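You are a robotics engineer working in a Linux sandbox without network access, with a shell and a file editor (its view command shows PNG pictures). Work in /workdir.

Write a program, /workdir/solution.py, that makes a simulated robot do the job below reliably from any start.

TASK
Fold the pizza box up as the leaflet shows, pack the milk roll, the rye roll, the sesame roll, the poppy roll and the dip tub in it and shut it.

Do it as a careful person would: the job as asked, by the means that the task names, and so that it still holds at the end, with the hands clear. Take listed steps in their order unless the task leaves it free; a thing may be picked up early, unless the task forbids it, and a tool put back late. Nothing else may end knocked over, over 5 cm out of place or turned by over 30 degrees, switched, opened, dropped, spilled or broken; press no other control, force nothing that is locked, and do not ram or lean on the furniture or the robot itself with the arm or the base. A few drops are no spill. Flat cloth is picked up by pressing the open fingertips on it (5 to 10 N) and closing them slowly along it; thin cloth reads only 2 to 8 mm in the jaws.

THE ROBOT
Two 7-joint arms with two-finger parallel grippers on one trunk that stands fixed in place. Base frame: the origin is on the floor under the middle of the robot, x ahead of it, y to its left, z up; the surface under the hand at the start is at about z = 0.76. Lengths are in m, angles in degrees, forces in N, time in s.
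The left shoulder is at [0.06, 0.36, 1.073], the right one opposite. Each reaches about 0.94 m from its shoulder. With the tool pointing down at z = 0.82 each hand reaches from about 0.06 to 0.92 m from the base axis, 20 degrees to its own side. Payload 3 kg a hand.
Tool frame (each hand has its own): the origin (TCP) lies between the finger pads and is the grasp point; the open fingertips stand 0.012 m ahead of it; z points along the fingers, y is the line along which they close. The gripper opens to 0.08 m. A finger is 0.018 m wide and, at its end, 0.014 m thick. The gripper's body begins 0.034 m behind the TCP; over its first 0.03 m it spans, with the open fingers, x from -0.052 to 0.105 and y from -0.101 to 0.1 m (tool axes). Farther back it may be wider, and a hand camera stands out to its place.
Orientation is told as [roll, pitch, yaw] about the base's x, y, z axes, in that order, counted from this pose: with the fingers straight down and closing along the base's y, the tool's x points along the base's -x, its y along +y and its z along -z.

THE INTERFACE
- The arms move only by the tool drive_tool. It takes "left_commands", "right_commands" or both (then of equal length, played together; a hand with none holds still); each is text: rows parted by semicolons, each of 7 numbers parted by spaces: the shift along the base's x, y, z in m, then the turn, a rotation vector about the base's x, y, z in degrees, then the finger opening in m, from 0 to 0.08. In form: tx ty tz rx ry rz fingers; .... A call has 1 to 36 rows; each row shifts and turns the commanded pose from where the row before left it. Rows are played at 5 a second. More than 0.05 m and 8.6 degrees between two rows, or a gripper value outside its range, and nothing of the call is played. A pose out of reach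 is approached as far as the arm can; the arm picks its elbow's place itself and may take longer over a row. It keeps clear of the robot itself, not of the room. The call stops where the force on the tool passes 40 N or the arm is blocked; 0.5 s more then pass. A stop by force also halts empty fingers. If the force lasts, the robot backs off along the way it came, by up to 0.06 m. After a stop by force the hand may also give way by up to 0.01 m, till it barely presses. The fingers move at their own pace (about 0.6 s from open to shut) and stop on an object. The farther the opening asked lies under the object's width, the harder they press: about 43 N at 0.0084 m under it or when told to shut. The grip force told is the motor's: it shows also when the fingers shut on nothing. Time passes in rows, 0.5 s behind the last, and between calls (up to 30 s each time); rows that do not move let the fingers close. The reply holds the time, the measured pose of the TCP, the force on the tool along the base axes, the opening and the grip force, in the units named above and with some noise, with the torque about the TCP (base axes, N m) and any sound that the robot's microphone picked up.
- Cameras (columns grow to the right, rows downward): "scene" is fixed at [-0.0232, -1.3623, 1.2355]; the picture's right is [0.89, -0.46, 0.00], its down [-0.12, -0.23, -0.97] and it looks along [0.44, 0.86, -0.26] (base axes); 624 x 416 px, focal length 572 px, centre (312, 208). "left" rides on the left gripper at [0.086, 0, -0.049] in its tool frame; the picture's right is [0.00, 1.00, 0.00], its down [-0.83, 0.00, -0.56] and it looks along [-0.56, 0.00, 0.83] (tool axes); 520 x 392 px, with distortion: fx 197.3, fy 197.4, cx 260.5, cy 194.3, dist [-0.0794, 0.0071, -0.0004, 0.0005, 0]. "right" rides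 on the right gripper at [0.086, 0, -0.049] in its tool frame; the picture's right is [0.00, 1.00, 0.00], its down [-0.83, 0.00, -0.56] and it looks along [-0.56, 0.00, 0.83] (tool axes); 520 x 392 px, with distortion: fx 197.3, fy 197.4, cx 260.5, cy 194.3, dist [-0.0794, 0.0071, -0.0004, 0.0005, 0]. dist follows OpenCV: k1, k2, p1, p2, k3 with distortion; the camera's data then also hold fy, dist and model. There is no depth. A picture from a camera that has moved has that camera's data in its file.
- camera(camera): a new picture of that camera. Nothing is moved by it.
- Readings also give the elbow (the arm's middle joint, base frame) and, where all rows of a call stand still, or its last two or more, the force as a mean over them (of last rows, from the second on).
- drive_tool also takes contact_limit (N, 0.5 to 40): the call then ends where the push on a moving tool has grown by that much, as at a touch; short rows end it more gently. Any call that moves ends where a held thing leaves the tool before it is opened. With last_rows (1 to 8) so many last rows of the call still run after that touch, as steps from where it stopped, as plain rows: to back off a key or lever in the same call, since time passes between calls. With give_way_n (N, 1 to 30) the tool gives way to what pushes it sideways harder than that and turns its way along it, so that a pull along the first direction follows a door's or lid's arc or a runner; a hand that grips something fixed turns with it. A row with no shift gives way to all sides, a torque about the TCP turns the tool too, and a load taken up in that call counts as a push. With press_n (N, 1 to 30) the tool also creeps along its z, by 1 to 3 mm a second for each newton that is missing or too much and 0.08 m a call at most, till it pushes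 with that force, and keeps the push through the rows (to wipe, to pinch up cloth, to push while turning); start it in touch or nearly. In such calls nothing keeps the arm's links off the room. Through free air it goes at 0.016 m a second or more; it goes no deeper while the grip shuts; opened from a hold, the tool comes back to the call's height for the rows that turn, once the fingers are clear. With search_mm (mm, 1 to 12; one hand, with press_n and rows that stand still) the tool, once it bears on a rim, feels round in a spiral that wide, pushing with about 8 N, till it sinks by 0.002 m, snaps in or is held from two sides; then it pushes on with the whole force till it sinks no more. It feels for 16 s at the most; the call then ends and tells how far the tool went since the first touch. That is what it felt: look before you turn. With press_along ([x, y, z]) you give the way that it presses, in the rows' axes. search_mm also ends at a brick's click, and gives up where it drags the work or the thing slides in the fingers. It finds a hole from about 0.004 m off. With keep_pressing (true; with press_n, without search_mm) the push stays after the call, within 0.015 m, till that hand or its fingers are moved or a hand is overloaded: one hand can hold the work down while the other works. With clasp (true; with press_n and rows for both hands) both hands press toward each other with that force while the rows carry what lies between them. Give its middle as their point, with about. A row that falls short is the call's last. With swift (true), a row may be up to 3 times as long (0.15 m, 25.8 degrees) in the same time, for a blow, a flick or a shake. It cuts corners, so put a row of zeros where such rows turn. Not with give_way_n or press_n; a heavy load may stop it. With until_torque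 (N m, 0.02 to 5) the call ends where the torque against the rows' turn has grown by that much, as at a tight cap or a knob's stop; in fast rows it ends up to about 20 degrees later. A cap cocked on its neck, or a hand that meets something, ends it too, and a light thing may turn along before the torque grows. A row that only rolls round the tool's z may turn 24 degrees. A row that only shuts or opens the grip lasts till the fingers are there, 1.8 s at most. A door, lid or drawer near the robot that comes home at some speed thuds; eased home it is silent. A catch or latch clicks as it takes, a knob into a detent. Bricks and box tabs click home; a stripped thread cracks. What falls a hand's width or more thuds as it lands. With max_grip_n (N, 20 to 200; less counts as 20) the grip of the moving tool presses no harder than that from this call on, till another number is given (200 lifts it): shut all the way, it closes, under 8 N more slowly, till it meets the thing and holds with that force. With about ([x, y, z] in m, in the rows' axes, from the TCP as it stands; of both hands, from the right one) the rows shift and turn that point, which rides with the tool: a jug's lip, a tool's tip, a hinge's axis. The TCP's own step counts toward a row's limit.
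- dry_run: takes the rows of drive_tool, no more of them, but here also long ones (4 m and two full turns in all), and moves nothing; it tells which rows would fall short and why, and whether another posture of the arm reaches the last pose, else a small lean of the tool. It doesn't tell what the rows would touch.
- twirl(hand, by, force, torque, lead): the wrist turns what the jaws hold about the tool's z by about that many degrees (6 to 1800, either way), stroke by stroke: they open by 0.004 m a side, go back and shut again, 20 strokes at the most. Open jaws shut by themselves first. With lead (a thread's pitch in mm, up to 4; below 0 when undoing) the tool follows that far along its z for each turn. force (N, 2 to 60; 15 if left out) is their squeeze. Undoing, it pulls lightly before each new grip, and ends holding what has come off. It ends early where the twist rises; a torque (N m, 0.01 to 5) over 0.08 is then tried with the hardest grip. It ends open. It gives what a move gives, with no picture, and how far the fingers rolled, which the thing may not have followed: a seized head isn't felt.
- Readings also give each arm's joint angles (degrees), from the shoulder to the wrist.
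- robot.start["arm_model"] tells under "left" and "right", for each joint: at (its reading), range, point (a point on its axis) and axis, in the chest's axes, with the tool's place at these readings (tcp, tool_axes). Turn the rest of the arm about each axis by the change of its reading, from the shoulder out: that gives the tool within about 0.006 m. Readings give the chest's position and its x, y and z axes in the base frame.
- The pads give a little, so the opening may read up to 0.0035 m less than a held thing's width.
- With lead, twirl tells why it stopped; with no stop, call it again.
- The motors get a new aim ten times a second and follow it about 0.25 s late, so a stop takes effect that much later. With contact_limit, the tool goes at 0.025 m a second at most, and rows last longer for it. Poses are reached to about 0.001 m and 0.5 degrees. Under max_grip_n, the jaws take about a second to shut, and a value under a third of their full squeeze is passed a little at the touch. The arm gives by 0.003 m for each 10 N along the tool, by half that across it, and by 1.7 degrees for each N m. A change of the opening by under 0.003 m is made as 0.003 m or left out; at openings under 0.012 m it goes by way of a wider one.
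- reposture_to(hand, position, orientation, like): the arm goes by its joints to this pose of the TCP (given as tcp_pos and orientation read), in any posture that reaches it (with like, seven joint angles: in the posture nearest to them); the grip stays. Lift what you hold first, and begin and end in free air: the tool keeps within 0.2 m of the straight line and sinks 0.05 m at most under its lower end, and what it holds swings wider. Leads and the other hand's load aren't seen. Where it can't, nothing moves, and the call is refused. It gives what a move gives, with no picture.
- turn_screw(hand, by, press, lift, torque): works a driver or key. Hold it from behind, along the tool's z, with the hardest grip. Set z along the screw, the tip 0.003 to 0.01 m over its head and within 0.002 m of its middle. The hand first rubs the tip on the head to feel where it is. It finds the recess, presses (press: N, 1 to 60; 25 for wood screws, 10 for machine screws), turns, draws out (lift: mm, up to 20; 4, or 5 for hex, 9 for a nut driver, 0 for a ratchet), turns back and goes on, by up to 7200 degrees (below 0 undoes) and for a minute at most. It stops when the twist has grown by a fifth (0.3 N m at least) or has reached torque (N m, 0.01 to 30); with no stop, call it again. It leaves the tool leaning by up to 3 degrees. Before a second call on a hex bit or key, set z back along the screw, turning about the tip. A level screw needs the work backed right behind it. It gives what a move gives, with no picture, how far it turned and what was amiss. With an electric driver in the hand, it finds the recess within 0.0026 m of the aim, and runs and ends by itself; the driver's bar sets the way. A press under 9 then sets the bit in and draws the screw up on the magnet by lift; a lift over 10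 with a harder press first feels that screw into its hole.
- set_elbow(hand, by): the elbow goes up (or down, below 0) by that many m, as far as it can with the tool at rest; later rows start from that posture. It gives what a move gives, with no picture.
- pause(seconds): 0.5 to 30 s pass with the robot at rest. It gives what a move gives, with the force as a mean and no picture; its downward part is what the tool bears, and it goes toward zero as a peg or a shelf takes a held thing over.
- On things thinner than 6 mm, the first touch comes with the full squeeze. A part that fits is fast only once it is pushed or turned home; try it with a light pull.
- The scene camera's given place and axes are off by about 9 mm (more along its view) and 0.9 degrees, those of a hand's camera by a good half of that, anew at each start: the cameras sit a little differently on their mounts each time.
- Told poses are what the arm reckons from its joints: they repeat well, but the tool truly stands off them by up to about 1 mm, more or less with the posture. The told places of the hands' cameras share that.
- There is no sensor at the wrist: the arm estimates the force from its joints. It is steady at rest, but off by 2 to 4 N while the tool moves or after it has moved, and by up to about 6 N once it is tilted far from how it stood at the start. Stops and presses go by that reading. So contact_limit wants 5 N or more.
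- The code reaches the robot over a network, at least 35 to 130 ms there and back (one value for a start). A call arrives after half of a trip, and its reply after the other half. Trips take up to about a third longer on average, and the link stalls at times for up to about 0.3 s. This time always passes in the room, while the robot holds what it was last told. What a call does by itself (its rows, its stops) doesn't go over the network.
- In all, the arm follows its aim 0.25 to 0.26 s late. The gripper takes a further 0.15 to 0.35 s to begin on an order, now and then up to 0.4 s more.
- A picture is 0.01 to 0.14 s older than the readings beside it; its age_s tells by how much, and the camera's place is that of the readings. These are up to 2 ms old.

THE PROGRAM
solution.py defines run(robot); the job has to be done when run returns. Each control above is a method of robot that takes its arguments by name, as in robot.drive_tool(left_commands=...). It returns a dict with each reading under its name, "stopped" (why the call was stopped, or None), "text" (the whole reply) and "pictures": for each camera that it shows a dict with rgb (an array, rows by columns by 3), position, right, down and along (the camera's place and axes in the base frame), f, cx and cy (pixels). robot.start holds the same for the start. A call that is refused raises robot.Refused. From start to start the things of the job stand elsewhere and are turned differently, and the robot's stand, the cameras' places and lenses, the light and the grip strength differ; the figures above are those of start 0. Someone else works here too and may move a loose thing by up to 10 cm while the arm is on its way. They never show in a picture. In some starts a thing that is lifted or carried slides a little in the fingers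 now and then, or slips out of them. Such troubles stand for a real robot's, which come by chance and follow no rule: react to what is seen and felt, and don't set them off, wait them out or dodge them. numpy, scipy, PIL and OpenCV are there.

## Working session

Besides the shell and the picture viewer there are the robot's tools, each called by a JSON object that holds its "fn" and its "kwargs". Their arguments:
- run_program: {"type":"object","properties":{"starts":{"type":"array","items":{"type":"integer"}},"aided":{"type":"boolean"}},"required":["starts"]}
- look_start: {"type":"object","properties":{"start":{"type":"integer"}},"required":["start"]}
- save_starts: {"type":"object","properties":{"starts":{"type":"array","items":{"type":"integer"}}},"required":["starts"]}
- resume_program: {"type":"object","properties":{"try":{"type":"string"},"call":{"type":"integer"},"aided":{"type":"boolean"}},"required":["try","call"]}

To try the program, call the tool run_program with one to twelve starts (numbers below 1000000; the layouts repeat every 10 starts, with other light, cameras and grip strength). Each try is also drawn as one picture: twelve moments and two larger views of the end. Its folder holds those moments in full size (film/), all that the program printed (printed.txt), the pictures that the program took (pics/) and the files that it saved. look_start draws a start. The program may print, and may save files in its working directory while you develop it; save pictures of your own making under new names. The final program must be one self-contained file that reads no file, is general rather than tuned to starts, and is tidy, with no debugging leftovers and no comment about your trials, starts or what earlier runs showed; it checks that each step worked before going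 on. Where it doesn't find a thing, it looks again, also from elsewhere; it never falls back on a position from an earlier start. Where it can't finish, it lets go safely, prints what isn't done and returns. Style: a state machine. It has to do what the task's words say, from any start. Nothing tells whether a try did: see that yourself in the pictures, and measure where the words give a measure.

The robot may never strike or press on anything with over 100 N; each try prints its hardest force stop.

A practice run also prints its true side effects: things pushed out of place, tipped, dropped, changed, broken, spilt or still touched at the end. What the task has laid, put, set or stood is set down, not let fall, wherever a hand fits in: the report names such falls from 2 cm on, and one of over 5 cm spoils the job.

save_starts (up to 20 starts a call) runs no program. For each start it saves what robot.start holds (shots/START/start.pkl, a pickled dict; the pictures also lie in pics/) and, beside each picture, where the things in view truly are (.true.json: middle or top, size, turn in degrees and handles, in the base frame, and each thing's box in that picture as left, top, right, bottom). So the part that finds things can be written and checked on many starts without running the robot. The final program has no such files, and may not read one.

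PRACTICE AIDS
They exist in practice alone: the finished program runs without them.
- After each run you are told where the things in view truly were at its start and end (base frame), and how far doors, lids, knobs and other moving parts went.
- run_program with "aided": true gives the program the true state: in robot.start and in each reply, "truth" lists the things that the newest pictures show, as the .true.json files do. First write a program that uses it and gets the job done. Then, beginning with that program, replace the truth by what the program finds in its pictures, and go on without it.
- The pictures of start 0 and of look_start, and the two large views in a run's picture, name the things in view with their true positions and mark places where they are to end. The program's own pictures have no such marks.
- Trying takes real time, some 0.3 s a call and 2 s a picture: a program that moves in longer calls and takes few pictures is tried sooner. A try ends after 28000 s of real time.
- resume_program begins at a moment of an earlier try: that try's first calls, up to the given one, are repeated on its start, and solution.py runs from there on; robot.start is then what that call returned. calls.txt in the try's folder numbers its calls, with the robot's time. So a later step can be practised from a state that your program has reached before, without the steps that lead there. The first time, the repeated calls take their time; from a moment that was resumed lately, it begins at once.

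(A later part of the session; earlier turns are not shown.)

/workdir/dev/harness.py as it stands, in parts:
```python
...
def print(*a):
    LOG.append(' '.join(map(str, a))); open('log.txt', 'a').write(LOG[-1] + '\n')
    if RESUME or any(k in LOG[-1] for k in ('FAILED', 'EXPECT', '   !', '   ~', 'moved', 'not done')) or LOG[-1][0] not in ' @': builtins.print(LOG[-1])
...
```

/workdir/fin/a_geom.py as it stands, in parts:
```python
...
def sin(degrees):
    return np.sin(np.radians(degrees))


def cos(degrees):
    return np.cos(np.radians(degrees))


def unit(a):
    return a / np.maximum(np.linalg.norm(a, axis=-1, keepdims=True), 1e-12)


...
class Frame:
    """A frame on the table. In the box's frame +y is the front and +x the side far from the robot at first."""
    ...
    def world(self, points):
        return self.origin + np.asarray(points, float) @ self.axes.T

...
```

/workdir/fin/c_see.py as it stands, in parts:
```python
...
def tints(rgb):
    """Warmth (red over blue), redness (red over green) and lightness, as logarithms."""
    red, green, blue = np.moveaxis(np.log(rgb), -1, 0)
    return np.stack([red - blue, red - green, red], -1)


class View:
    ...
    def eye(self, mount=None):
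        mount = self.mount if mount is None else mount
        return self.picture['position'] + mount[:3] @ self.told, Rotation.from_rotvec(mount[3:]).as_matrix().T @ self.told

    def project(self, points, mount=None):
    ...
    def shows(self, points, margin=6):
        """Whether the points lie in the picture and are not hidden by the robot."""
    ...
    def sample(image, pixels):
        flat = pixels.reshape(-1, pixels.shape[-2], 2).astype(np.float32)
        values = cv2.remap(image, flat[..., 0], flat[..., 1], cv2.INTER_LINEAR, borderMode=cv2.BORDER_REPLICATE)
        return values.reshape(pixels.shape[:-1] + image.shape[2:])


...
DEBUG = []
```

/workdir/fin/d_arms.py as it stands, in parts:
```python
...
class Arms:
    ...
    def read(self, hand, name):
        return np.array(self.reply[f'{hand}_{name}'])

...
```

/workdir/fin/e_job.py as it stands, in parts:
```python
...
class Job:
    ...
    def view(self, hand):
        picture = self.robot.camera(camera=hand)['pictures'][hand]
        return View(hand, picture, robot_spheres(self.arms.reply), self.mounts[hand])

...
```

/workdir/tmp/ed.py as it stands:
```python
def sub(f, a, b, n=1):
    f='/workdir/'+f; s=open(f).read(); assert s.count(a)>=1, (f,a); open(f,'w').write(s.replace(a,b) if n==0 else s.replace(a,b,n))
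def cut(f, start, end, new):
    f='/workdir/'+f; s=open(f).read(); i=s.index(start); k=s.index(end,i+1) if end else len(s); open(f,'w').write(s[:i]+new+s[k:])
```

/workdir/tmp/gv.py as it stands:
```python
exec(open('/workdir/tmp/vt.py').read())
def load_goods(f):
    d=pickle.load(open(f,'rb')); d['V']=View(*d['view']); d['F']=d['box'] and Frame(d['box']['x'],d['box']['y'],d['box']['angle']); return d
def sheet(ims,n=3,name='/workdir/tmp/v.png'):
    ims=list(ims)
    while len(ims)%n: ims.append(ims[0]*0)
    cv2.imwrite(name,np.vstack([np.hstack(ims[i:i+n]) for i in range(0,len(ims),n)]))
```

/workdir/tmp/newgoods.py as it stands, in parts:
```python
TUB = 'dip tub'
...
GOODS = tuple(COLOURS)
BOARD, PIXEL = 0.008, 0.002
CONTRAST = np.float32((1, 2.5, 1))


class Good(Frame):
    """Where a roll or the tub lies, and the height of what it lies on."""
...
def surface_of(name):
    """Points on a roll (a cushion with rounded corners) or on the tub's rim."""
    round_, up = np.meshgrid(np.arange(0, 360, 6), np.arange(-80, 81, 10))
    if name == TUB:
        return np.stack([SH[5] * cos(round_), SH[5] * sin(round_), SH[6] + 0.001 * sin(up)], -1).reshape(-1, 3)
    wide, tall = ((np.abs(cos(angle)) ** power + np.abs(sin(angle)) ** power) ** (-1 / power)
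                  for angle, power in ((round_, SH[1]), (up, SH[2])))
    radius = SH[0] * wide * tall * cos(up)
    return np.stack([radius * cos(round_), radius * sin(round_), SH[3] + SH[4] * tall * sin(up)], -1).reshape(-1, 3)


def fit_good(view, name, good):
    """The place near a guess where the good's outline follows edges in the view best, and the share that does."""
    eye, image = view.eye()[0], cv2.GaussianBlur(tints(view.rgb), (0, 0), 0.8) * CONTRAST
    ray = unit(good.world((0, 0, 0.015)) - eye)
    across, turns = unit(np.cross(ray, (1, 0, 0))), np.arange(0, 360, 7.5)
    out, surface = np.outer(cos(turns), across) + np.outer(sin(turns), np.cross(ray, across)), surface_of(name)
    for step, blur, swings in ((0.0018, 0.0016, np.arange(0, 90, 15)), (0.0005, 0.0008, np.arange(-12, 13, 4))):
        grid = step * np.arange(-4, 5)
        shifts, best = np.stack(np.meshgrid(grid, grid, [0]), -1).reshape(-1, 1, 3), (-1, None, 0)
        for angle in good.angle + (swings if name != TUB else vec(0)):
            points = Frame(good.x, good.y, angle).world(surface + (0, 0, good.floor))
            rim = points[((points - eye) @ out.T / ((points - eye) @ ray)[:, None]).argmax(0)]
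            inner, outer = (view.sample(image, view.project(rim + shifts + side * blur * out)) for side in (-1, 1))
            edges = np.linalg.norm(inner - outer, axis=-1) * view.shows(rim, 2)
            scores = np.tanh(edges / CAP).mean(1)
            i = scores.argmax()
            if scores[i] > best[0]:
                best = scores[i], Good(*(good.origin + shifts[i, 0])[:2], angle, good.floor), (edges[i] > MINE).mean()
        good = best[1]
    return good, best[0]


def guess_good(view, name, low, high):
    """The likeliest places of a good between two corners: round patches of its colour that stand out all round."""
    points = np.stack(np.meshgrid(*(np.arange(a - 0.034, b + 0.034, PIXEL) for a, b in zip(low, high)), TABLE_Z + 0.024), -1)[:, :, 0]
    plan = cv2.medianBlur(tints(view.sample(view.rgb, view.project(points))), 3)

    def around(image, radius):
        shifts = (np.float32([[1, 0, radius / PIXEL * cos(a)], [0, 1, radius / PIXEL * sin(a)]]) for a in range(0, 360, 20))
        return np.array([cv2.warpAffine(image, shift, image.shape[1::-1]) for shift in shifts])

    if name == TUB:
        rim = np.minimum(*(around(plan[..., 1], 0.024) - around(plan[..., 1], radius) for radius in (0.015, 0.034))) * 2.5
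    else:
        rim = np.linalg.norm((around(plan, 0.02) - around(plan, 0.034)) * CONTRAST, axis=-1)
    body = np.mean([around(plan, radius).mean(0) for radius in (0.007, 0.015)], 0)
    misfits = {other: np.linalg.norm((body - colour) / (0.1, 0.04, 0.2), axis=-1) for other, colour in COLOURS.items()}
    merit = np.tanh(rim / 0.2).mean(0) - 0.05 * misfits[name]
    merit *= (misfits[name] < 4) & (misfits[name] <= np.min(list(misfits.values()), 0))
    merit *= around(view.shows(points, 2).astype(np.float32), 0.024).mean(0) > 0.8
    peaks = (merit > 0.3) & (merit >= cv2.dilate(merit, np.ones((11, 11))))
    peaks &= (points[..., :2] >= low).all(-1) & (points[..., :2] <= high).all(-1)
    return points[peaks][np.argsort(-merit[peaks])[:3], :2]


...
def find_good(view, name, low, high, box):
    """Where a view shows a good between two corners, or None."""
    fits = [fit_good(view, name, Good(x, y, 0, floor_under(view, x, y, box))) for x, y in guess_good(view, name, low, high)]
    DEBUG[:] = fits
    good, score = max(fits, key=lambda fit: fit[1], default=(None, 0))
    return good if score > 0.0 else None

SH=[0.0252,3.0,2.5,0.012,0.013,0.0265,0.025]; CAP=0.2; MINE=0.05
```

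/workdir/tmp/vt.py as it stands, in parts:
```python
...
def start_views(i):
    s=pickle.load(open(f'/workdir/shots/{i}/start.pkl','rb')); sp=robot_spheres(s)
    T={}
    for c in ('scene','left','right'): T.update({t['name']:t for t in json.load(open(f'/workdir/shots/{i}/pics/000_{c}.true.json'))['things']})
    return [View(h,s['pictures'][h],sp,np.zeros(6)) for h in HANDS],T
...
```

```bash
cd /workdir && sed -i 's/^SH=.*; CAP/SH=[0.0253,3.3,2.7,0.012,0.0138,0.0268,0.024]; CAP/' tmp/newgoods.py && cat > tmp/g4.py <<'E'
exec(open('/workdir/tmp/gv.py').read()); exec(open('/workdir/tmp/newgoods.py').read())
cases=[]
for f in sorted(glob.glob('/workdir/runs/0[45]*/goods*.pkl')):
    d=load_goods(f)
    if 'state' in d and len(d['true'])==5: cases.append((f[14:-4],d['V'],d['true'],d['F'] or Frame(0,0,0),d['edge'] or (d['true']['milk roll']['centre'][0]-.08),d['state']))
for i in range(20):
    V,T=start_views(i); cases.append(('shot%d'%i,V[0],T,Frame(0,0,0),T['milk roll']['centre'][0]-.08,'start'))
t0=time.time(); n=0; S=[]
for tag,v,T,box,edge,st in cases:
    for k in GOODS:
        t=T[k]; g=Good(*t['centre'][:2],t['yaw'],round(t['foot_top_z'][0]-.76,4))
        ring=g.world([(.027*cos(a),.027*sin(a),g.floor+.018) for a in range(0,360,20)]); vis=v.shows(ring,2).mean()
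        dist=np.linalg.norm(v.eye()[0]-g.origin); tilt=np.degrees(np.arccos((v.eye()[0][2]-.78)/dist))
        e=v.eye()[0]; r=find_good(v,k,(edge,e[1]-.25),(edge+.32,e[1]+.25),box); n+=1
        inbox=abs(g.floor-.003)<.002
        if r is None:
            if vis>.95 and tilt<50 and abs(g.y-e[1])<.24 and not(inbox and st!='stow'): print('MISS',tag,st,k,'dist %.2f tilt %.0f'%(dist,tilt),inbox)
        else:
            err=np.linalg.norm(r.origin-g.origin); s=max(x[1] for x in DEBUG); S.append((err,s,tilt,dist))
            if (err>.006 and (s>.5 or tilt<50)) or (err<.01 and abs(r.floor-g.floor)>.002): print('OFF' if err<.02 else 'FALSE',tag,st,k,'err %.0f s %.2f dist %.2f tilt %.0f vis %.1f floor %.3f/%.3f'%(err*1000,s,dist,tilt,vis,r.floor,g.floor))
print(n,(time.time()-t0)/n); S=np.array(S); ok=S[:,0]<.01; print('true scores',np.round(np.percentile(S[ok,1],[0,1,5,25,50]),2),'false',np.round(np.percentile(S[S[:,0]>.02,1],[50,75,95,100]),2),(S[:,0]>.02).sum())
E
python tmp/g4.py | tail -70
```

```text
FALSE 051_start5/goods337 find_good milk roll err 325 s 0.73 dist 0.39 tilt 53 vis 0.2 floor 0.000/0.003
FALSE 051_start5/goods337 find_good rye roll err 100 s 0.71 dist 0.41 tilt 55 vis 0.6 floor 0.003/0.003
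FALSE 051_start5/goods339 grasp milk roll err 327 s 0.59 dist 0.31 tilt 60 vis 0.0 floor 0.000/0.003
FALSE 051_start5/goods339 grasp rye roll err 94 s 0.76 dist 0.33 tilt 62 vis 0.0 floor 0.003/0.003
FALSE 051_start5/goods342 grasp milk roll err 325 s 0.51 dist 0.29 tilt 73 vis 0.0 floor 0.000/0.003
FALSE 051_start5/goods342 grasp sesame roll err 185 s 0.69 dist 0.24 tilt 70 vis 0.7 floor 0.008/0.003
FALSE 051_start5/goods360 find_good milk roll err 324 s 0.71 dist 0.39 tilt 53 vis 0.2 floor 0.000/0.003
FALSE 051_start5/goods360 find_good rye roll err 106 s 0.69 dist 0.41 tilt 55 vis 0.6 floor 0.003/0.003
FALSE 051_start5/goods360 find_good poppy roll err 91 s 0.61 dist 0.33 tilt 45 vis 1.0 floor 0.003/0.003
FALSE 051_start5/goods362 grasp milk roll err 326 s 0.86 dist 0.33 tilt 62 vis 0.0 floor 0.000/0.003
FALSE 051_start5/goods362 grasp rye roll err 137 s 0.54 dist 0.33 tilt 62 vis 0.0 floor 0.003/0.003
FALSE 051_start5/goods362 grasp poppy roll err 103 s 0.51 dist 0.26 tilt 54 vis 0.0 floor 0.003/0.003
FALSE shot0 start milk roll err 92 s 0.46 dist 0.41 tilt 26 vis 1.0 floor 0.000/0.008
OFF shot0 start rye roll err 12 s 0.81 dist 0.44 tilt 34 vis 1.0 floor 0.008/0.008
OFF shot0 start sesame roll err 12 s 0.68 dist 0.42 tilt 29 vis 1.0 floor 0.008/0.008
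OFF shot0 start poppy roll err 14 s 0.65 dist 0.46 tilt 36 vis 1.0 floor 0.008/0.008
OFF shot0 start dip tub err 14 s 0.85 dist 0.49 tilt 42 vis 1.0 floor 0.000/0.000
FALSE shot1 start milk roll err 214 s 0.87 dist 0.40 tilt 19 vis 1.0 floor 0.000/0.008
OFF shot1 start rye roll err 13 s 0.91 dist 0.42 tilt 25 vis 1.0 floor 0.008/0.008
OFF shot1 start sesame roll err 10 s 0.80 dist 0.41 tilt 21 vis 1.0 floor 0.008/0.008
OFF shot1 start poppy roll err 11 s 0.67 dist 0.42 tilt 26 vis 1.0 floor 0.008/0.008
OFF shot1 start dip tub err 9 s 0.98 dist 0.46 tilt 34 vis 1.0 floor 0.000/0.000
FALSE shot2 start milk roll err 99 s 0.46 dist 0.44 tilt 21 vis 0.8 floor 0.000/0.008
FALSE shot3 start milk roll err 98 s 0.52 dist 0.42 tilt 20 vis 1.0 floor 0.000/0.008
FALSE shot3 start poppy roll err 86 s 0.65 dist 0.45 tilt 29 vis 1.0 floor 0.000/0.008
FALSE shot4 start milk roll err 126 s 0.76 dist 0.36 tilt 24 vis 1.0 floor 0.008/0.008
OFF shot4 start rye roll err 9 s 0.90 dist 0.38 tilt 31 vis 1.0 floor 0.008/0.008
OFF shot4 start sesame roll err 9 s 0.78 dist 0.36 tilt 24 vis 1.0 floor 0.008/0.008
FALSE shot4 start poppy roll err 84 s 0.77 dist 0.38 tilt 32 vis 1.0 floor 0.008/0.008
OFF shot4 start dip tub err 9 s 0.98 dist 0.41 tilt 36 vis 1.0 floor 0.000/0.000
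FALSE shot5 start milk roll err 223 s 0.62 dist 0.40 tilt 28 vis 1.0 floor 0.000/0.008
OFF shot5 start rye roll err 7 s 0.94 dist 0.43 tilt 35 vis 1.0 floor 0.008/0.008
OFF shot5 start poppy roll err 6 s 0.74 dist 0.46 tilt 40 vis 1.0 floor 0.008/0.008
OFF shot5 start dip tub err 9 s 0.80 dist 0.52 tilt 47 vis 1.0 floor 0.000/0.000
FALSE shot6 start milk roll err 210 s 0.70 dist 0.42 tilt 19 vis 1.0 floor 0.000/0.008
FALSE shot6 start poppy roll err 87 s 0.67 dist 0.42 tilt 21 vis 1.0 floor 0.008/0.008
FALSE shot7 start milk roll err 100 s 0.52 dist 0.45 tilt 20 vis 1.0 floor 0.000/0.008
FALSE shot7 start poppy roll err 90 s 0.67 dist 0.48 tilt 28 vis 1.0 floor 0.000/0.008
FALSE shot8 start milk roll err 202 s 0.72 dist 0.38 tilt 31 vis 1.0 floor 0.000/0.008
FALSE shot9 start milk roll err 97 s 0.49 dist 0.45 tilt 22 vis 1.0 floor 0.000/0.008
FALSE shot9 start poppy roll err 86 s 0.64 dist 0.48 tilt 31 vis 1.0 floor 0.008/0.008
FALSE shot10 start milk roll err 210 s 0.68 dist 0.39 tilt 29 vis 1.0 floor 0.000/0.008
FALSE shot11 start milk roll err 222 s 0.57 dist 0.45 tilt 23 vis 1.0 floor 0.000/0.008
OFF shot11 start rye roll err 11 s 0.87 dist 0.48 tilt 30 vis 1.0 floor 0.008/0.008
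OFF shot11 start sesame roll err 10 s 0.73 dist 0.47 tilt 29 vis 1.0 floor 0.008/0.008
OFF shot11 start poppy roll err 9 s 0.64 dist 0.50 tilt 33 vis 1.0 floor 0.008/0.008
OFF shot11 start dip tub err 8 s 0.90 dist 0.55 tilt 41 vis 1.0 floor 0.000/0.000
FALSE shot12 start milk roll err 202 s 0.74 dist 0.35 tilt 22 vis 0.7 floor 0.000/0.008
FALSE shot13 start milk roll err 217 s 0.78 dist 0.43 tilt 23 vis 0.5 floor 0.000/0.008
OFF shot15 start milk roll err 7 s 0.39 dist 0.42 tilt 27 vis 1.0 floor 0.008/0.008
OFF shot15 start rye roll err 8 s 0.90 dist 0.44 tilt 33 vis 1.0 floor 0.008/0.008
OFF shot15 start sesame roll err 7 s 0.80 dist 0.45 tilt 35 vis 1.0 floor 0.008/0.008
OFF shot15 start poppy roll err 8 s 0.71 dist 0.47 tilt 38 vis 1.0 floor 0.008/0.008
OFF shot15 start dip tub err 9 s 0.71 dist 0.53 tilt 46 vis 1.0 floor 0.000/0.000
FALSE shot16 start milk roll err 222 s 0.84 dist 0.39 tilt 19 vis 1.0 floor 0.000/0.008
OFF shot16 start rye roll err 8 s 0.93 dist 0.40 tilt 22 vis 1.0 floor 0.008/0.008
OFF shot16 start sesame roll err 7 s 0.78 dist 0.40 tilt 21 vis 1.0 floor 0.008/0.008
OFF shot16 start poppy roll err 8 s 0.71 dist 0.41 tilt 24 vis 1.0 floor 0.008/0.008
OFF shot16 start dip tub err 10 s 0.98 dist 0.44 tilt 32 vis 1.0 floor 0.000/0.000
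FALSE shot17 start milk roll err 112 s 0.40 dist 0.42 tilt 26 vis 1.0 floor 0.000/0.008
OFF shot17 start rye roll err 12 s 0.84 dist 0.46 tilt 34 vis 1.0 floor 0.008/0.008
OFF shot17 start sesame roll err 10 s 0.70 dist 0.43 tilt 29 vis 1.0 floor 0.008/0.008
FALSE shot17 start poppy roll err 91 s 0.70 dist 0.47 tilt 36 vis 1.0 floor 0.008/0.008
OFF shot17 start dip tub err 10 s 0.89 dist 0.50 tilt 40 vis 1.0 floor 0.000/0.000
FALSE shot18 start milk roll err 197 s 0.55 dist 0.37 tilt 27 vis 1.0 floor 0.000/0.008
FALSE shot19 start milk roll err 124 s 0.63 dist 0.37 tilt 28 vis 1.0 floor 0.008/0.008
FALSE shot19 start poppy roll err 79 s 0.68 dist 0.42 tilt 40 vis 1.0 floor 0.008/0.008
OFF shot19 start dip tub err 8 s 0.60 dist 0.48 tilt 47 vis 1.0 floor 0.000/0.000
590 0.09809470782845707
true scores [0.36 0.49 0.65 0.78 0.91] false [0.67 0.76 0.94 0.99] 179
```

```bash
cd /workdir && cat > tmp/g5.py <<'E'
exec(open('/workdir/tmp/g4.py').read().split('t0=time')[0])
from collections import defaultdict
S=defaultdict(list)
for tag,v,T,box,edge,st in cases:
    if st=='start': continue
    im=cv2.GaussianBlur(tints(v.rgb),(0,0),.8)
    for k in GOODS:
        t=T[k]; g=Good(*t['centre'][:2],t['yaw'],round(t['foot_top_z'][0]-.76,4)); inbox=abs(g.floor-.003)<.002
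        dist=np.linalg.norm(v.eye()[0]-g.origin); tilt=np.degrees(np.arccos((v.eye()[0][2]-.78)/dist))
        if tilt>50 or dist>.33 or (inbox and st!='stow'): continue
        eye=v.eye()[0]; ray=unit(g.world((0,0,.015))-eye); across=unit(np.cross(ray,(1,0,0))); tu=np.arange(0,360,7.5); out=np.outer(cos(tu),across)+np.outer(sin(tu),np.cross(ray,across))
        if not v.shows(g.world([(0,0,.02)]))[0]: continue
        g,s=fit_good(v,k,g); P=g.world(surface_of(k)+(0,0,g.floor)); rim=P[((P-eye)@out.T/((P-eye)@ray)[:,None]).argmax(0)]
        if v.shows(rim,3).mean()<1: continue
        for b in (.0015,.005):
            i,o=(v.sample(im,v.project(rim+sd*b*out)[None])[0] for sd in (-1,1))
            for a,c in zip(i,o): S[k,'box' if inbox else 'board' if c[0]>.35 else 'table',b].append(a-c)
for k in sorted(S):
    a=np.array(S[k]); print(k,len(a),np.round(np.percentile(a,[10,50,90],0).T,2).tolist())
E
python tmp/g5.py
```

```text
('dip tub', 'board', 0.0015) 185 [[0.42, 0.47, 0.58], [0.38, 0.42, 0.51], [0.06, 0.14, 0.22]]
('dip tub', 'box', 0.0015) 192 [[-0.4, 0.41, 0.69], [0.16, 0.53, 0.71], [0.32, 0.61, 0.91]]
('dip tub', 'box', 0.005) 192 [[-0.66, 0.1, 0.52], [-0.04, 0.32, 0.67], [0.61, 0.8, 1.15]]
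('dip tub', 'table', 0.0015) 1159 [[0.31, 0.48, 0.83], [0.25, 0.41, 0.7], [-0.07, 0.02, 0.14]]
('dip tub', 'table', 0.005) 1344 [[0.25, 0.47, 0.76], [0.17, 0.39, 0.65], [0.13, 0.29, 0.43]]
('milk roll', 'board', 0.0015) 240 [[0.09, 0.17, 0.26], [-0.0, 0.02, 0.05], [0.01, 0.18, 0.31]]
('milk roll', 'board', 0.005) 240 [[0.11, 0.23, 0.29], [-0.01, 0.02, 0.05], [0.07, 0.21, 0.37]]
('milk roll', 'box', 0.0015) 624 [[-0.05, 0.12, 0.25], [-0.04, 0.0, 0.05], [-0.01, 0.29, 0.65]]
('milk roll', 'box', 0.005) 624 [[0.05, 0.17, 0.27], [-0.04, -0.0, 0.04], [0.02, 0.4, 0.99]]
('poppy roll', 'board', 0.0015) 1188 [[0.26, 0.34, 0.46], [0.06, 0.09, 0.12], [-0.07, 0.07, 0.19]]
('poppy roll', 'board', 0.005) 1093 [[0.42, 0.57, 0.66], [0.09, 0.14, 0.17], [-0.05, 0.14, 0.28]]
('poppy roll', 'box', 0.0015) 432 [[-0.04, 0.29, 0.51], [-0.05, 0.06, 0.13], [-0.0, 0.32, 0.83]]
('poppy roll', 'box', 0.005) 432 [[0.18, 0.39, 0.62], [-0.01, 0.08, 0.14], [0.0, 0.56, 1.03]]
('poppy roll', 'table', 0.0015) 60 [[0.28, 0.64, 0.73], [0.11, 0.18, 0.21], [-0.16, -0.05, 0.03]]
('poppy roll', 'table', 0.005) 155 [[0.74, 0.95, 1.07], [0.2, 0.27, 0.31], [-0.15, -0.03, 0.09]]
('rye roll', 'board', 0.0015) 481 [[0.28, 0.43, 0.57], [0.16, 0.22, 0.28], [-0.48, -0.35, -0.21]]
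('rye roll', 'board', 0.005) 456 [[0.43, 0.54, 0.64], [0.22, 0.29, 0.32], [-0.53, -0.41, -0.29]]
('rye roll', 'box', 0.0015) 624 [[0.24, 0.37, 0.5], [0.13, 0.19, 0.23], [-0.34, -0.09, 0.12]]
('rye roll', 'box', 0.005) 624 [[0.39, 0.5, 0.6], [0.19, 0.26, 0.29], [-0.35, -0.07, 0.22]]
('rye roll', 'table', 0.0015) 47 [[0.39, 0.56, 0.73], [0.19, 0.26, 0.33], [-0.56, -0.43, -0.31]]
('rye roll', 'table', 0.005) 72 [[0.68, 0.9, 0.94], [0.3, 0.37, 0.4], [-0.63, -0.49, -0.33]]
('sesame roll', 'board', 0.0015) 759 [[0.23, 0.44, 0.65], [0.09, 0.15, 0.22], [-0.12, -0.0, 0.11]]
('sesame roll', 'board', 0.005) 632 [[0.38, 0.65, 1.0], [0.14, 0.23, 0.32], [-0.11, 0.04, 0.18]]
('sesame roll', 'box', 0.0015) 672 [[-0.03, 0.34, 0.67], [-0.01, 0.1, 0.2], [-0.09, 0.28, 0.66]]
('sesame roll', 'box', 0.005) 672 [[0.16, 0.58, 0.85], [0.04, 0.17, 0.26], [-0.04, 0.5, 0.95]]
('sesame roll', 'table', 0.0015) 57 [[0.38, 0.5, 0.74], [0.13, 0.17, 0.28], [-0.16, -0.04, 0.01]]
('sesame roll', 'table', 0.005) 184 [[0.7, 0.88, 1.11], [0.23, 0.3, 0.38], [-0.08, 0.01, 0.07]]
```

```bash
cd /workdir && python - <<'E'
exec(open('/workdir/tmp/ed.py').read())
f='/workdir/tmp/newgoods.py'
sub(f,"CONTRAST = np.float32((1, 2.5, 1))\n","")
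sub(f,"def fit_good(view, name, good):",'''def standing_out(name, tint):
    """A value that is higher on a good's rim than on the board, the table or the card beside it."""
    return tint @ np.float32((0, 1, 0) if name == TUB else (1, 0, LW))


def fit_good(view, name, good):''')
sub(f,"cv2.GaussianBlur(tints(view.rgb), (0, 0), 0.8) * CONTRAST","cv2.GaussianBlur(standing_out(name, tints(view.rgb)), (0, 0), 0.8)")
sub(f,"edges = np.linalg.norm(inner - outer, axis=-1) * view.shows(rim, 2)","edges = (inner - outer) * view.shows(rim, 2)")
cut(f,"    if name == TUB:\n        rim = np.minimum","    body = np.mean",'''    level = standing_out(name, plan)
    if name == TUB:
        rim = around(level, 0.024) - np.maximum(around(level, 0.015), around(level, 0.034))
    else:
        rim = np.percentile(around(level, 0.018), 25, 0) - around(level, 0.036)
''')
sub(f,"merit = np.tanh(rim / 0.2).mean(0) - 0.05 * misfits[name]","merit = np.tanh(rim / 0.1).mean(0)")
sub(f,"(misfits[name] < 4) &","(misfits[name] < 3.5) &")
sub(f,"MINE=0.05","MINE=0.05; LW=0.25")
E
cat >> tmp/g4.py <<'E'
E
sed -i "s/for i in range(20):/for i in range(0):/; s/if (err>.006 and (s>.5 or tilt<50))/if (err>(.004 if dist<.25 else .008) and s>.45)/" tmp/g4.py; sed -i "s/            err=np.linalg.norm(r.origin-g.origin); s=max(x\[1\] for x in DEBUG); /            err=np.linalg.norm(r.origin-g.origin); s=max(x[1] for x in DEBUG); tl=np.degrees(np.arccos((e[2]-.78)\/np.linalg.norm(e-r.origin-(0,0,.02))))\n            if tl>52: continue\n            /" tmp/g4.py; python tmp/g4.py | tail -50
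```

```text
FALSE 051_start1/goods339 grasp milk roll err 335 s 0.53 dist 0.33 tilt 76 vis 0.0 floor 0.000/0.003
FALSE 051_start1/goods350 stow milk roll err 68 s 0.99 dist 0.18 tilt 34 vis 1.0 floor 0.003/0.003
FALSE 051_start2/goods002 survey milk roll err 100 s 0.49 dist 0.41 tilt 21 vis 1.0 floor 0.000/0.008
FALSE 051_start2/goods250 find_good milk roll err 204 s 0.68 dist 0.26 tilt 25 vis 0.8 floor 0.000/0.008
FALSE 051_start2/goods255 grasp poppy roll err 107 s 0.66 dist 0.22 tilt 68 vis 0.0 floor 0.008/0.008
FALSE 051_start2/goods274 find_good milk roll err 292 s 0.69 dist 0.38 tilt 53 vis 0.5 floor 0.000/0.003
FALSE 051_start2/goods295 find_good milk roll err 292 s 0.69 dist 0.38 tilt 53 vis 0.6 floor 0.000/0.003
FALSE 051_start2/goods300 grasp milk roll err 351 s 0.63 dist 0.39 tilt 78 vis 0.7 floor 0.000/0.003
FALSE 051_start2/goods300 grasp poppy roll err 104 s 0.70 dist 0.19 tilt 64 vis 0.0 floor 0.008/0.008
FALSE 051_start2/goods318 stow sesame roll err 182 s 0.91 dist 0.19 tilt 38 vis 1.0 floor 0.008/0.003
FALSE 051_start2/goods321 find_good milk roll err 292 s 0.69 dist 0.38 tilt 53 vis 0.6 floor 0.000/0.003
FALSE 051_start2/goods321 find_good rye roll err 91 s 0.70 dist 0.41 tilt 55 vis 1.0 floor 0.003/0.003
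FALSE 051_start2/goods323 grasp milk roll err 294 s 0.62 dist 0.29 tilt 59 vis 0.1 floor 0.000/0.003
FALSE 051_start2/goods326 grasp milk roll err 265 s 0.51 dist 0.28 tilt 73 vis 0.0 floor 0.008/0.003
FALSE 051_start2/goods326 grasp sesame roll err 183 s 0.67 dist 0.25 tilt 71 vis 1.0 floor 0.008/0.003
FALSE 051_start2/goods344 find_good milk roll err 292 s 0.68 dist 0.38 tilt 52 vis 0.6 floor 0.000/0.003
FALSE 051_start2/goods344 find_good rye roll err 94 s 0.75 dist 0.41 tilt 55 vis 1.0 floor 0.003/0.003
FALSE 051_start2/goods344 find_good poppy roll err 92 s 0.54 dist 0.32 tilt 44 vis 1.0 floor 0.003/0.003
FALSE 051_start2/goods346 grasp milk roll err 295 s 0.84 dist 0.30 tilt 60 vis 0.0 floor 0.000/0.003
FALSE 051_start2/goods346 grasp rye roll err 89 s 0.72 dist 0.31 tilt 61 vis 0.0 floor 0.003/0.003
FALSE 051_start2/goods346 grasp poppy roll err 121 s 0.61 dist 0.24 tilt 50 vis 0.2 floor 0.003/0.003
FALSE 051_start2/goods352 grasp milk roll err 272 s 0.84 dist 0.27 tilt 56 vis 0.0 floor 0.000/0.003
FALSE 051_start2/goods352 grasp rye roll err 91 s 0.69 dist 0.26 tilt 54 vis 0.3 floor 0.003/0.003
FALSE 051_start2/goods352 grasp poppy roll err 104 s 0.67 dist 0.22 tilt 45 vis 0.0 floor 0.003/0.003
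FALSE 051_start2/goods355 grasp milk roll err 292 s 0.56 dist 0.25 tilt 71 vis 0.0 floor 0.000/0.003
FALSE 051_start2/goods366 stow milk roll err 66 s 0.98 dist 0.18 tilt 34 vis 1.0 floor 0.003/0.003
FALSE 051_start2/goods366 stow sesame roll err 91 s 0.94 dist 0.22 tilt 46 vis 1.0 floor 0.003/0.003
FALSE 051_start5/goods264 find_good milk roll err 212 s 0.72 dist 0.26 tilt 26 vis 0.8 floor 0.000/0.008
OFF 051_start5/goods269 grasp milk roll err 6 s 0.59 dist 0.13 tilt 50 vis 1.0 floor 0.008/0.008
FALSE 051_start5/goods269 grasp poppy roll err 105 s 0.67 dist 0.21 tilt 66 vis 0.0 floor 0.008/0.008
FALSE 051_start5/goods287 find_good milk roll err 325 s 0.71 dist 0.39 tilt 53 vis 0.3 floor 0.000/0.003
FALSE 051_start5/goods289 grasp sesame roll err 83 s 0.89 dist 0.25 tilt 52 vis 0.8 floor 0.008/0.008
FALSE 051_start5/goods292 grasp milk roll err 317 s 0.59 dist 0.33 tilt 75 vis 0.0 floor 0.008/0.003
FALSE 051_start5/goods292 grasp poppy roll err 59 s 0.59 dist 0.17 tilt 61 vis 0.4 floor 0.008/0.008
FALSE 051_start5/goods305 stow sesame roll err 364 s 0.95 dist 0.33 tilt 62 vis 0.0 floor 0.003/0.008
FALSE 051_start5/goods308 find_good milk roll err 324 s 0.72 dist 0.39 tilt 53 vis 0.3 floor 0.000/0.003
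FALSE 051_start5/goods310 grasp milk roll err 369 s 0.60 dist 0.38 tilt 66 vis 0.0 floor 0.000/0.003
FALSE 051_start5/goods337 find_good milk roll err 325 s 0.73 dist 0.39 tilt 53 vis 0.2 floor 0.000/0.003
FALSE 051_start5/goods337 find_good rye roll err 100 s 0.71 dist 0.41 tilt 55 vis 0.6 floor 0.003/0.003
FALSE 051_start5/goods339 grasp milk roll err 327 s 0.59 dist 0.31 tilt 60 vis 0.0 floor 0.000/0.003
FALSE 051_start5/goods342 grasp sesame roll err 185 s 0.69 dist 0.24 tilt 70 vis 0.7 floor 0.008/0.003
FALSE 051_start5/goods360 find_good milk roll err 324 s 0.71 dist 0.39 tilt 53 vis 0.2 floor 0.000/0.003
FALSE 051_start5/goods360 find_good rye roll err 106 s 0.69 dist 0.41 tilt 55 vis 0.6 floor 0.003/0.003
FALSE 051_start5/goods360 find_good poppy roll err 91 s 0.61 dist 0.33 tilt 45 vis 1.0 floor 0.003/0.003
FALSE 051_start5/goods362 grasp milk roll err 326 s 0.86 dist 0.33 tilt 62 vis 0.0 floor 0.000/0.003
FALSE 051_start5/goods362 grasp rye roll err 137 s 0.54 dist 0.33 tilt 62 vis 0.0 floor 0.003/0.003
FALSE 051_start5/goods362 grasp poppy roll err 103 s 0.51 dist 0.26 tilt 54 vis 0.0 floor 0.003/0.003
FALSE 051_start5/goods365 grasp milk roll err 321 s 0.46 dist 0.32 tilt 75 vis 0.0 floor 0.000/0.003
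490 0.08705426624843053
true scores [0.38 0.59 0.67 0.82 0.92] false [0.69 0.79 0.94 0.99] 120Traceback (most recent call last):
  File "<stdin>", line 3, in <module>
  File "<string>", line 2, in sub
FileNotFoundError: [Errno 2] No such file or directory: '/workdir//workdir/tmp/newgoods.py'
```

```bash
cd /workdir && cat tmp/ed.py && python - <<'E'
exec(open('/workdir/tmp/ed.py').read())
f='tmp/newgoods.py'
sub(f,"CONTRAST = np.float32((1, 2.5, 1))\n","")
sub(f,"def fit_good(view, name, good):",'''def standing_out(name, tint):
    """A value that is higher on a good's rim than on the board, the table or the card beside it."""
    return tint @ np.float32((0, 1, 0) if name == TUB else (1, 0, LW))


def fit_good(view, name, good):''')
sub(f,"cv2.GaussianBlur(tints(view.rgb), (0, 0), 0.8) * CONTRAST","cv2.GaussianBlur(standing_out(name, tints(view.rgb)), (0, 0), 0.8)")
sub(f,"edges = np.linalg.norm(inner - outer, axis=-1) * view.shows(rim, 2)","edges = (inner - outer) * view.shows(rim, 2)")
cut(f,"    if name == TUB:\n        rim = np.minimum","    body = np.mean",'''    level = standing_out(name, plan)
    if name == TUB:
        rim = around(level, 0.024) - np.maximum(around(level, 0.015), around(level, 0.034))
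    else:
        rim = np.percentile(around(level, 0.018), 25, 0) - around(level, 0.036)
''')
sub(f,"merit = np.tanh(rim / 0.2).mean(0) - 0.05 * misfits[name]","merit = np.tanh(rim / 0.1).mean(0)")
sub(f,"(misfits[name] < 4) &","(misfits[name] < 3.5) &")
sub(f,"MINE=0.05","MINE=0.05; LW=0.25")
E
python tmp/g4.py > tmp/o.txt; wc -l tmp/o.txt; tail -32 tmp/o.txt | cut -c1-110
```

```text
def sub(f, a, b, n=1):
    f='/workdir/'+f; s=open(f).read(); assert s.count(a)>=1, (f,a); open(f,'w').write(s.replace(a,b) if n==0 else s.replace(a,b,n))
def cut(f, start, end, new):
    f='/workdir/'+f; s=open(f).read(); i=s.index(start); k=s.index(end,i+1) if end else len(s); open(f,'w').write(s[:i]+new+s[k:])
51 tmp/o.txt
FALSE 047_start3/goods367 grasp milk roll err 307 s 0.70 dist 0.30 tilt 72 vis 0.0 floor 0.000/0.003
FALSE 047_start3/goods379 stow sesame roll err 89 s 0.82 dist 0.23 tilt 45 vis 1.0 floor 0.003/0.003
FALSE 047_start3/goods382 find_good rye roll err 91 s 0.69 dist 0.40 tilt 53 vis 1.0 floor 0.003/0.003
FALSE 047_start3/goods384 grasp rye roll err 87 s 0.88 dist 0.31 tilt 59 vis 0.0 floor 0.003/0.003
FALSE 047_start3/goods398 stow sesame roll err 89 s 0.79 dist 0.23 tilt 45 vis 1.0 floor 0.003/0.003
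OFF 051_start0/goods002 survey rye roll err 12 s 0.48 dist 0.45 tilt 32 vis 1.0 floor 0.008/0.008
OFF 051_start0/goods002 survey sesame roll err 12 s 0.55 dist 0.45 tilt 32 vis 1.0 floor 0.008/0.008
FALSE 051_start0/goods002 survey poppy roll err 89 s 0.55 dist 0.47 tilt 37 vis 1.0 floor 0.008/0.008
FALSE 051_start1/goods002 survey rye roll err 116 s 0.65 dist 0.42 tilt 25 vis 1.0 floor 0.008/0.008
FALSE 051_start1/goods002 survey poppy roll err 86 s 0.69 dist 0.45 tilt 33 vis 1.0 floor 0.008/0.008
FALSE 051_start1/goods245 find_good rye roll err 121 s 0.84 dist 0.25 tilt 25 vis 0.6 floor 0.008/0.008
FALSE 051_start1/goods245 find_good poppy roll err 87 s 0.85 dist 0.25 tilt 26 vis 1.0 floor 0.000/0.008
FALSE 051_start1/goods267 find_good rye roll err 121 s 0.83 dist 0.25 tilt 25 vis 0.6 floor 0.008/0.008
FALSE 051_start1/goods267 find_good poppy roll err 87 s 0.81 dist 0.25 tilt 26 vis 1.0 floor 0.000/0.008
FALSE 051_start1/goods269 grasp rye roll err 121 s 0.91 dist 0.19 tilt 37 vis 1.0 floor 0.008/0.008
FALSE 051_start1/goods287 find_good rye roll err 403 s 0.84 dist 0.42 tilt 57 vis 0.3 floor 0.008/0.003
FALSE 051_start1/goods287 find_good poppy roll err 86 s 0.82 dist 0.25 tilt 26 vis 1.0 floor 0.008/0.008
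FALSE 051_start1/goods289 grasp rye roll err 402 s 0.88 dist 0.44 tilt 70 vis 0.0 floor 0.008/0.003
FALSE 051_start1/goods289 grasp poppy roll err 85 s 0.83 dist 0.20 tilt 43 vis 1.0 floor 0.008/0.008
OFF 051_start1/goods309 stow sesame roll err 7 s 0.50 dist 0.18 tilt 37 vis 1.0 floor 0.003/0.003
FALSE 051_start1/goods312 find_good rye roll err 94 s 0.65 dist 0.42 tilt 57 vis 0.3 floor 0.003/0.003
FALSE 051_start1/goods334 find_good rye roll err 93 s 0.66 dist 0.42 tilt 57 vis 0.3 floor 0.003/0.003
FALSE 051_start2/goods318 stow sesame roll err 183 s 0.86 dist 0.19 tilt 38 vis 1.0 floor 0.008/0.003
FALSE 051_start2/goods321 find_good rye roll err 97 s 0.49 dist 0.41 tilt 55 vis 1.0 floor 0.003/0.003
FALSE 051_start2/goods344 find_good rye roll err 94 s 0.59 dist 0.41 tilt 55 vis 1.0 floor 0.003/0.003
FALSE 051_start2/goods346 grasp rye roll err 92 s 0.66 dist 0.31 tilt 61 vis 0.0 floor 0.003/0.003
FALSE 051_start2/goods366 stow sesame roll err 92 s 0.81 dist 0.22 tilt 46 vis 1.0 floor 0.003/0.003
FALSE 051_start5/goods289 grasp sesame roll err 83 s 0.74 dist 0.25 tilt 52 vis 0.8 floor 0.008/0.008
FALSE 051_start5/goods305 stow sesame roll err 364 s 0.79 dist 0.33 tilt 62 vis 0.0 floor 0.003/0.008
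FALSE 051_start5/goods360 find_good rye roll err 102 s 0.48 dist 0.41 tilt 55 vis 0.6 floor 0.003/0.003
490 0.08016506360501659
true scores [0.15 0.29 0.4  0.64 0.76] false [0.35 0.71 0.86 0.91] 106
```

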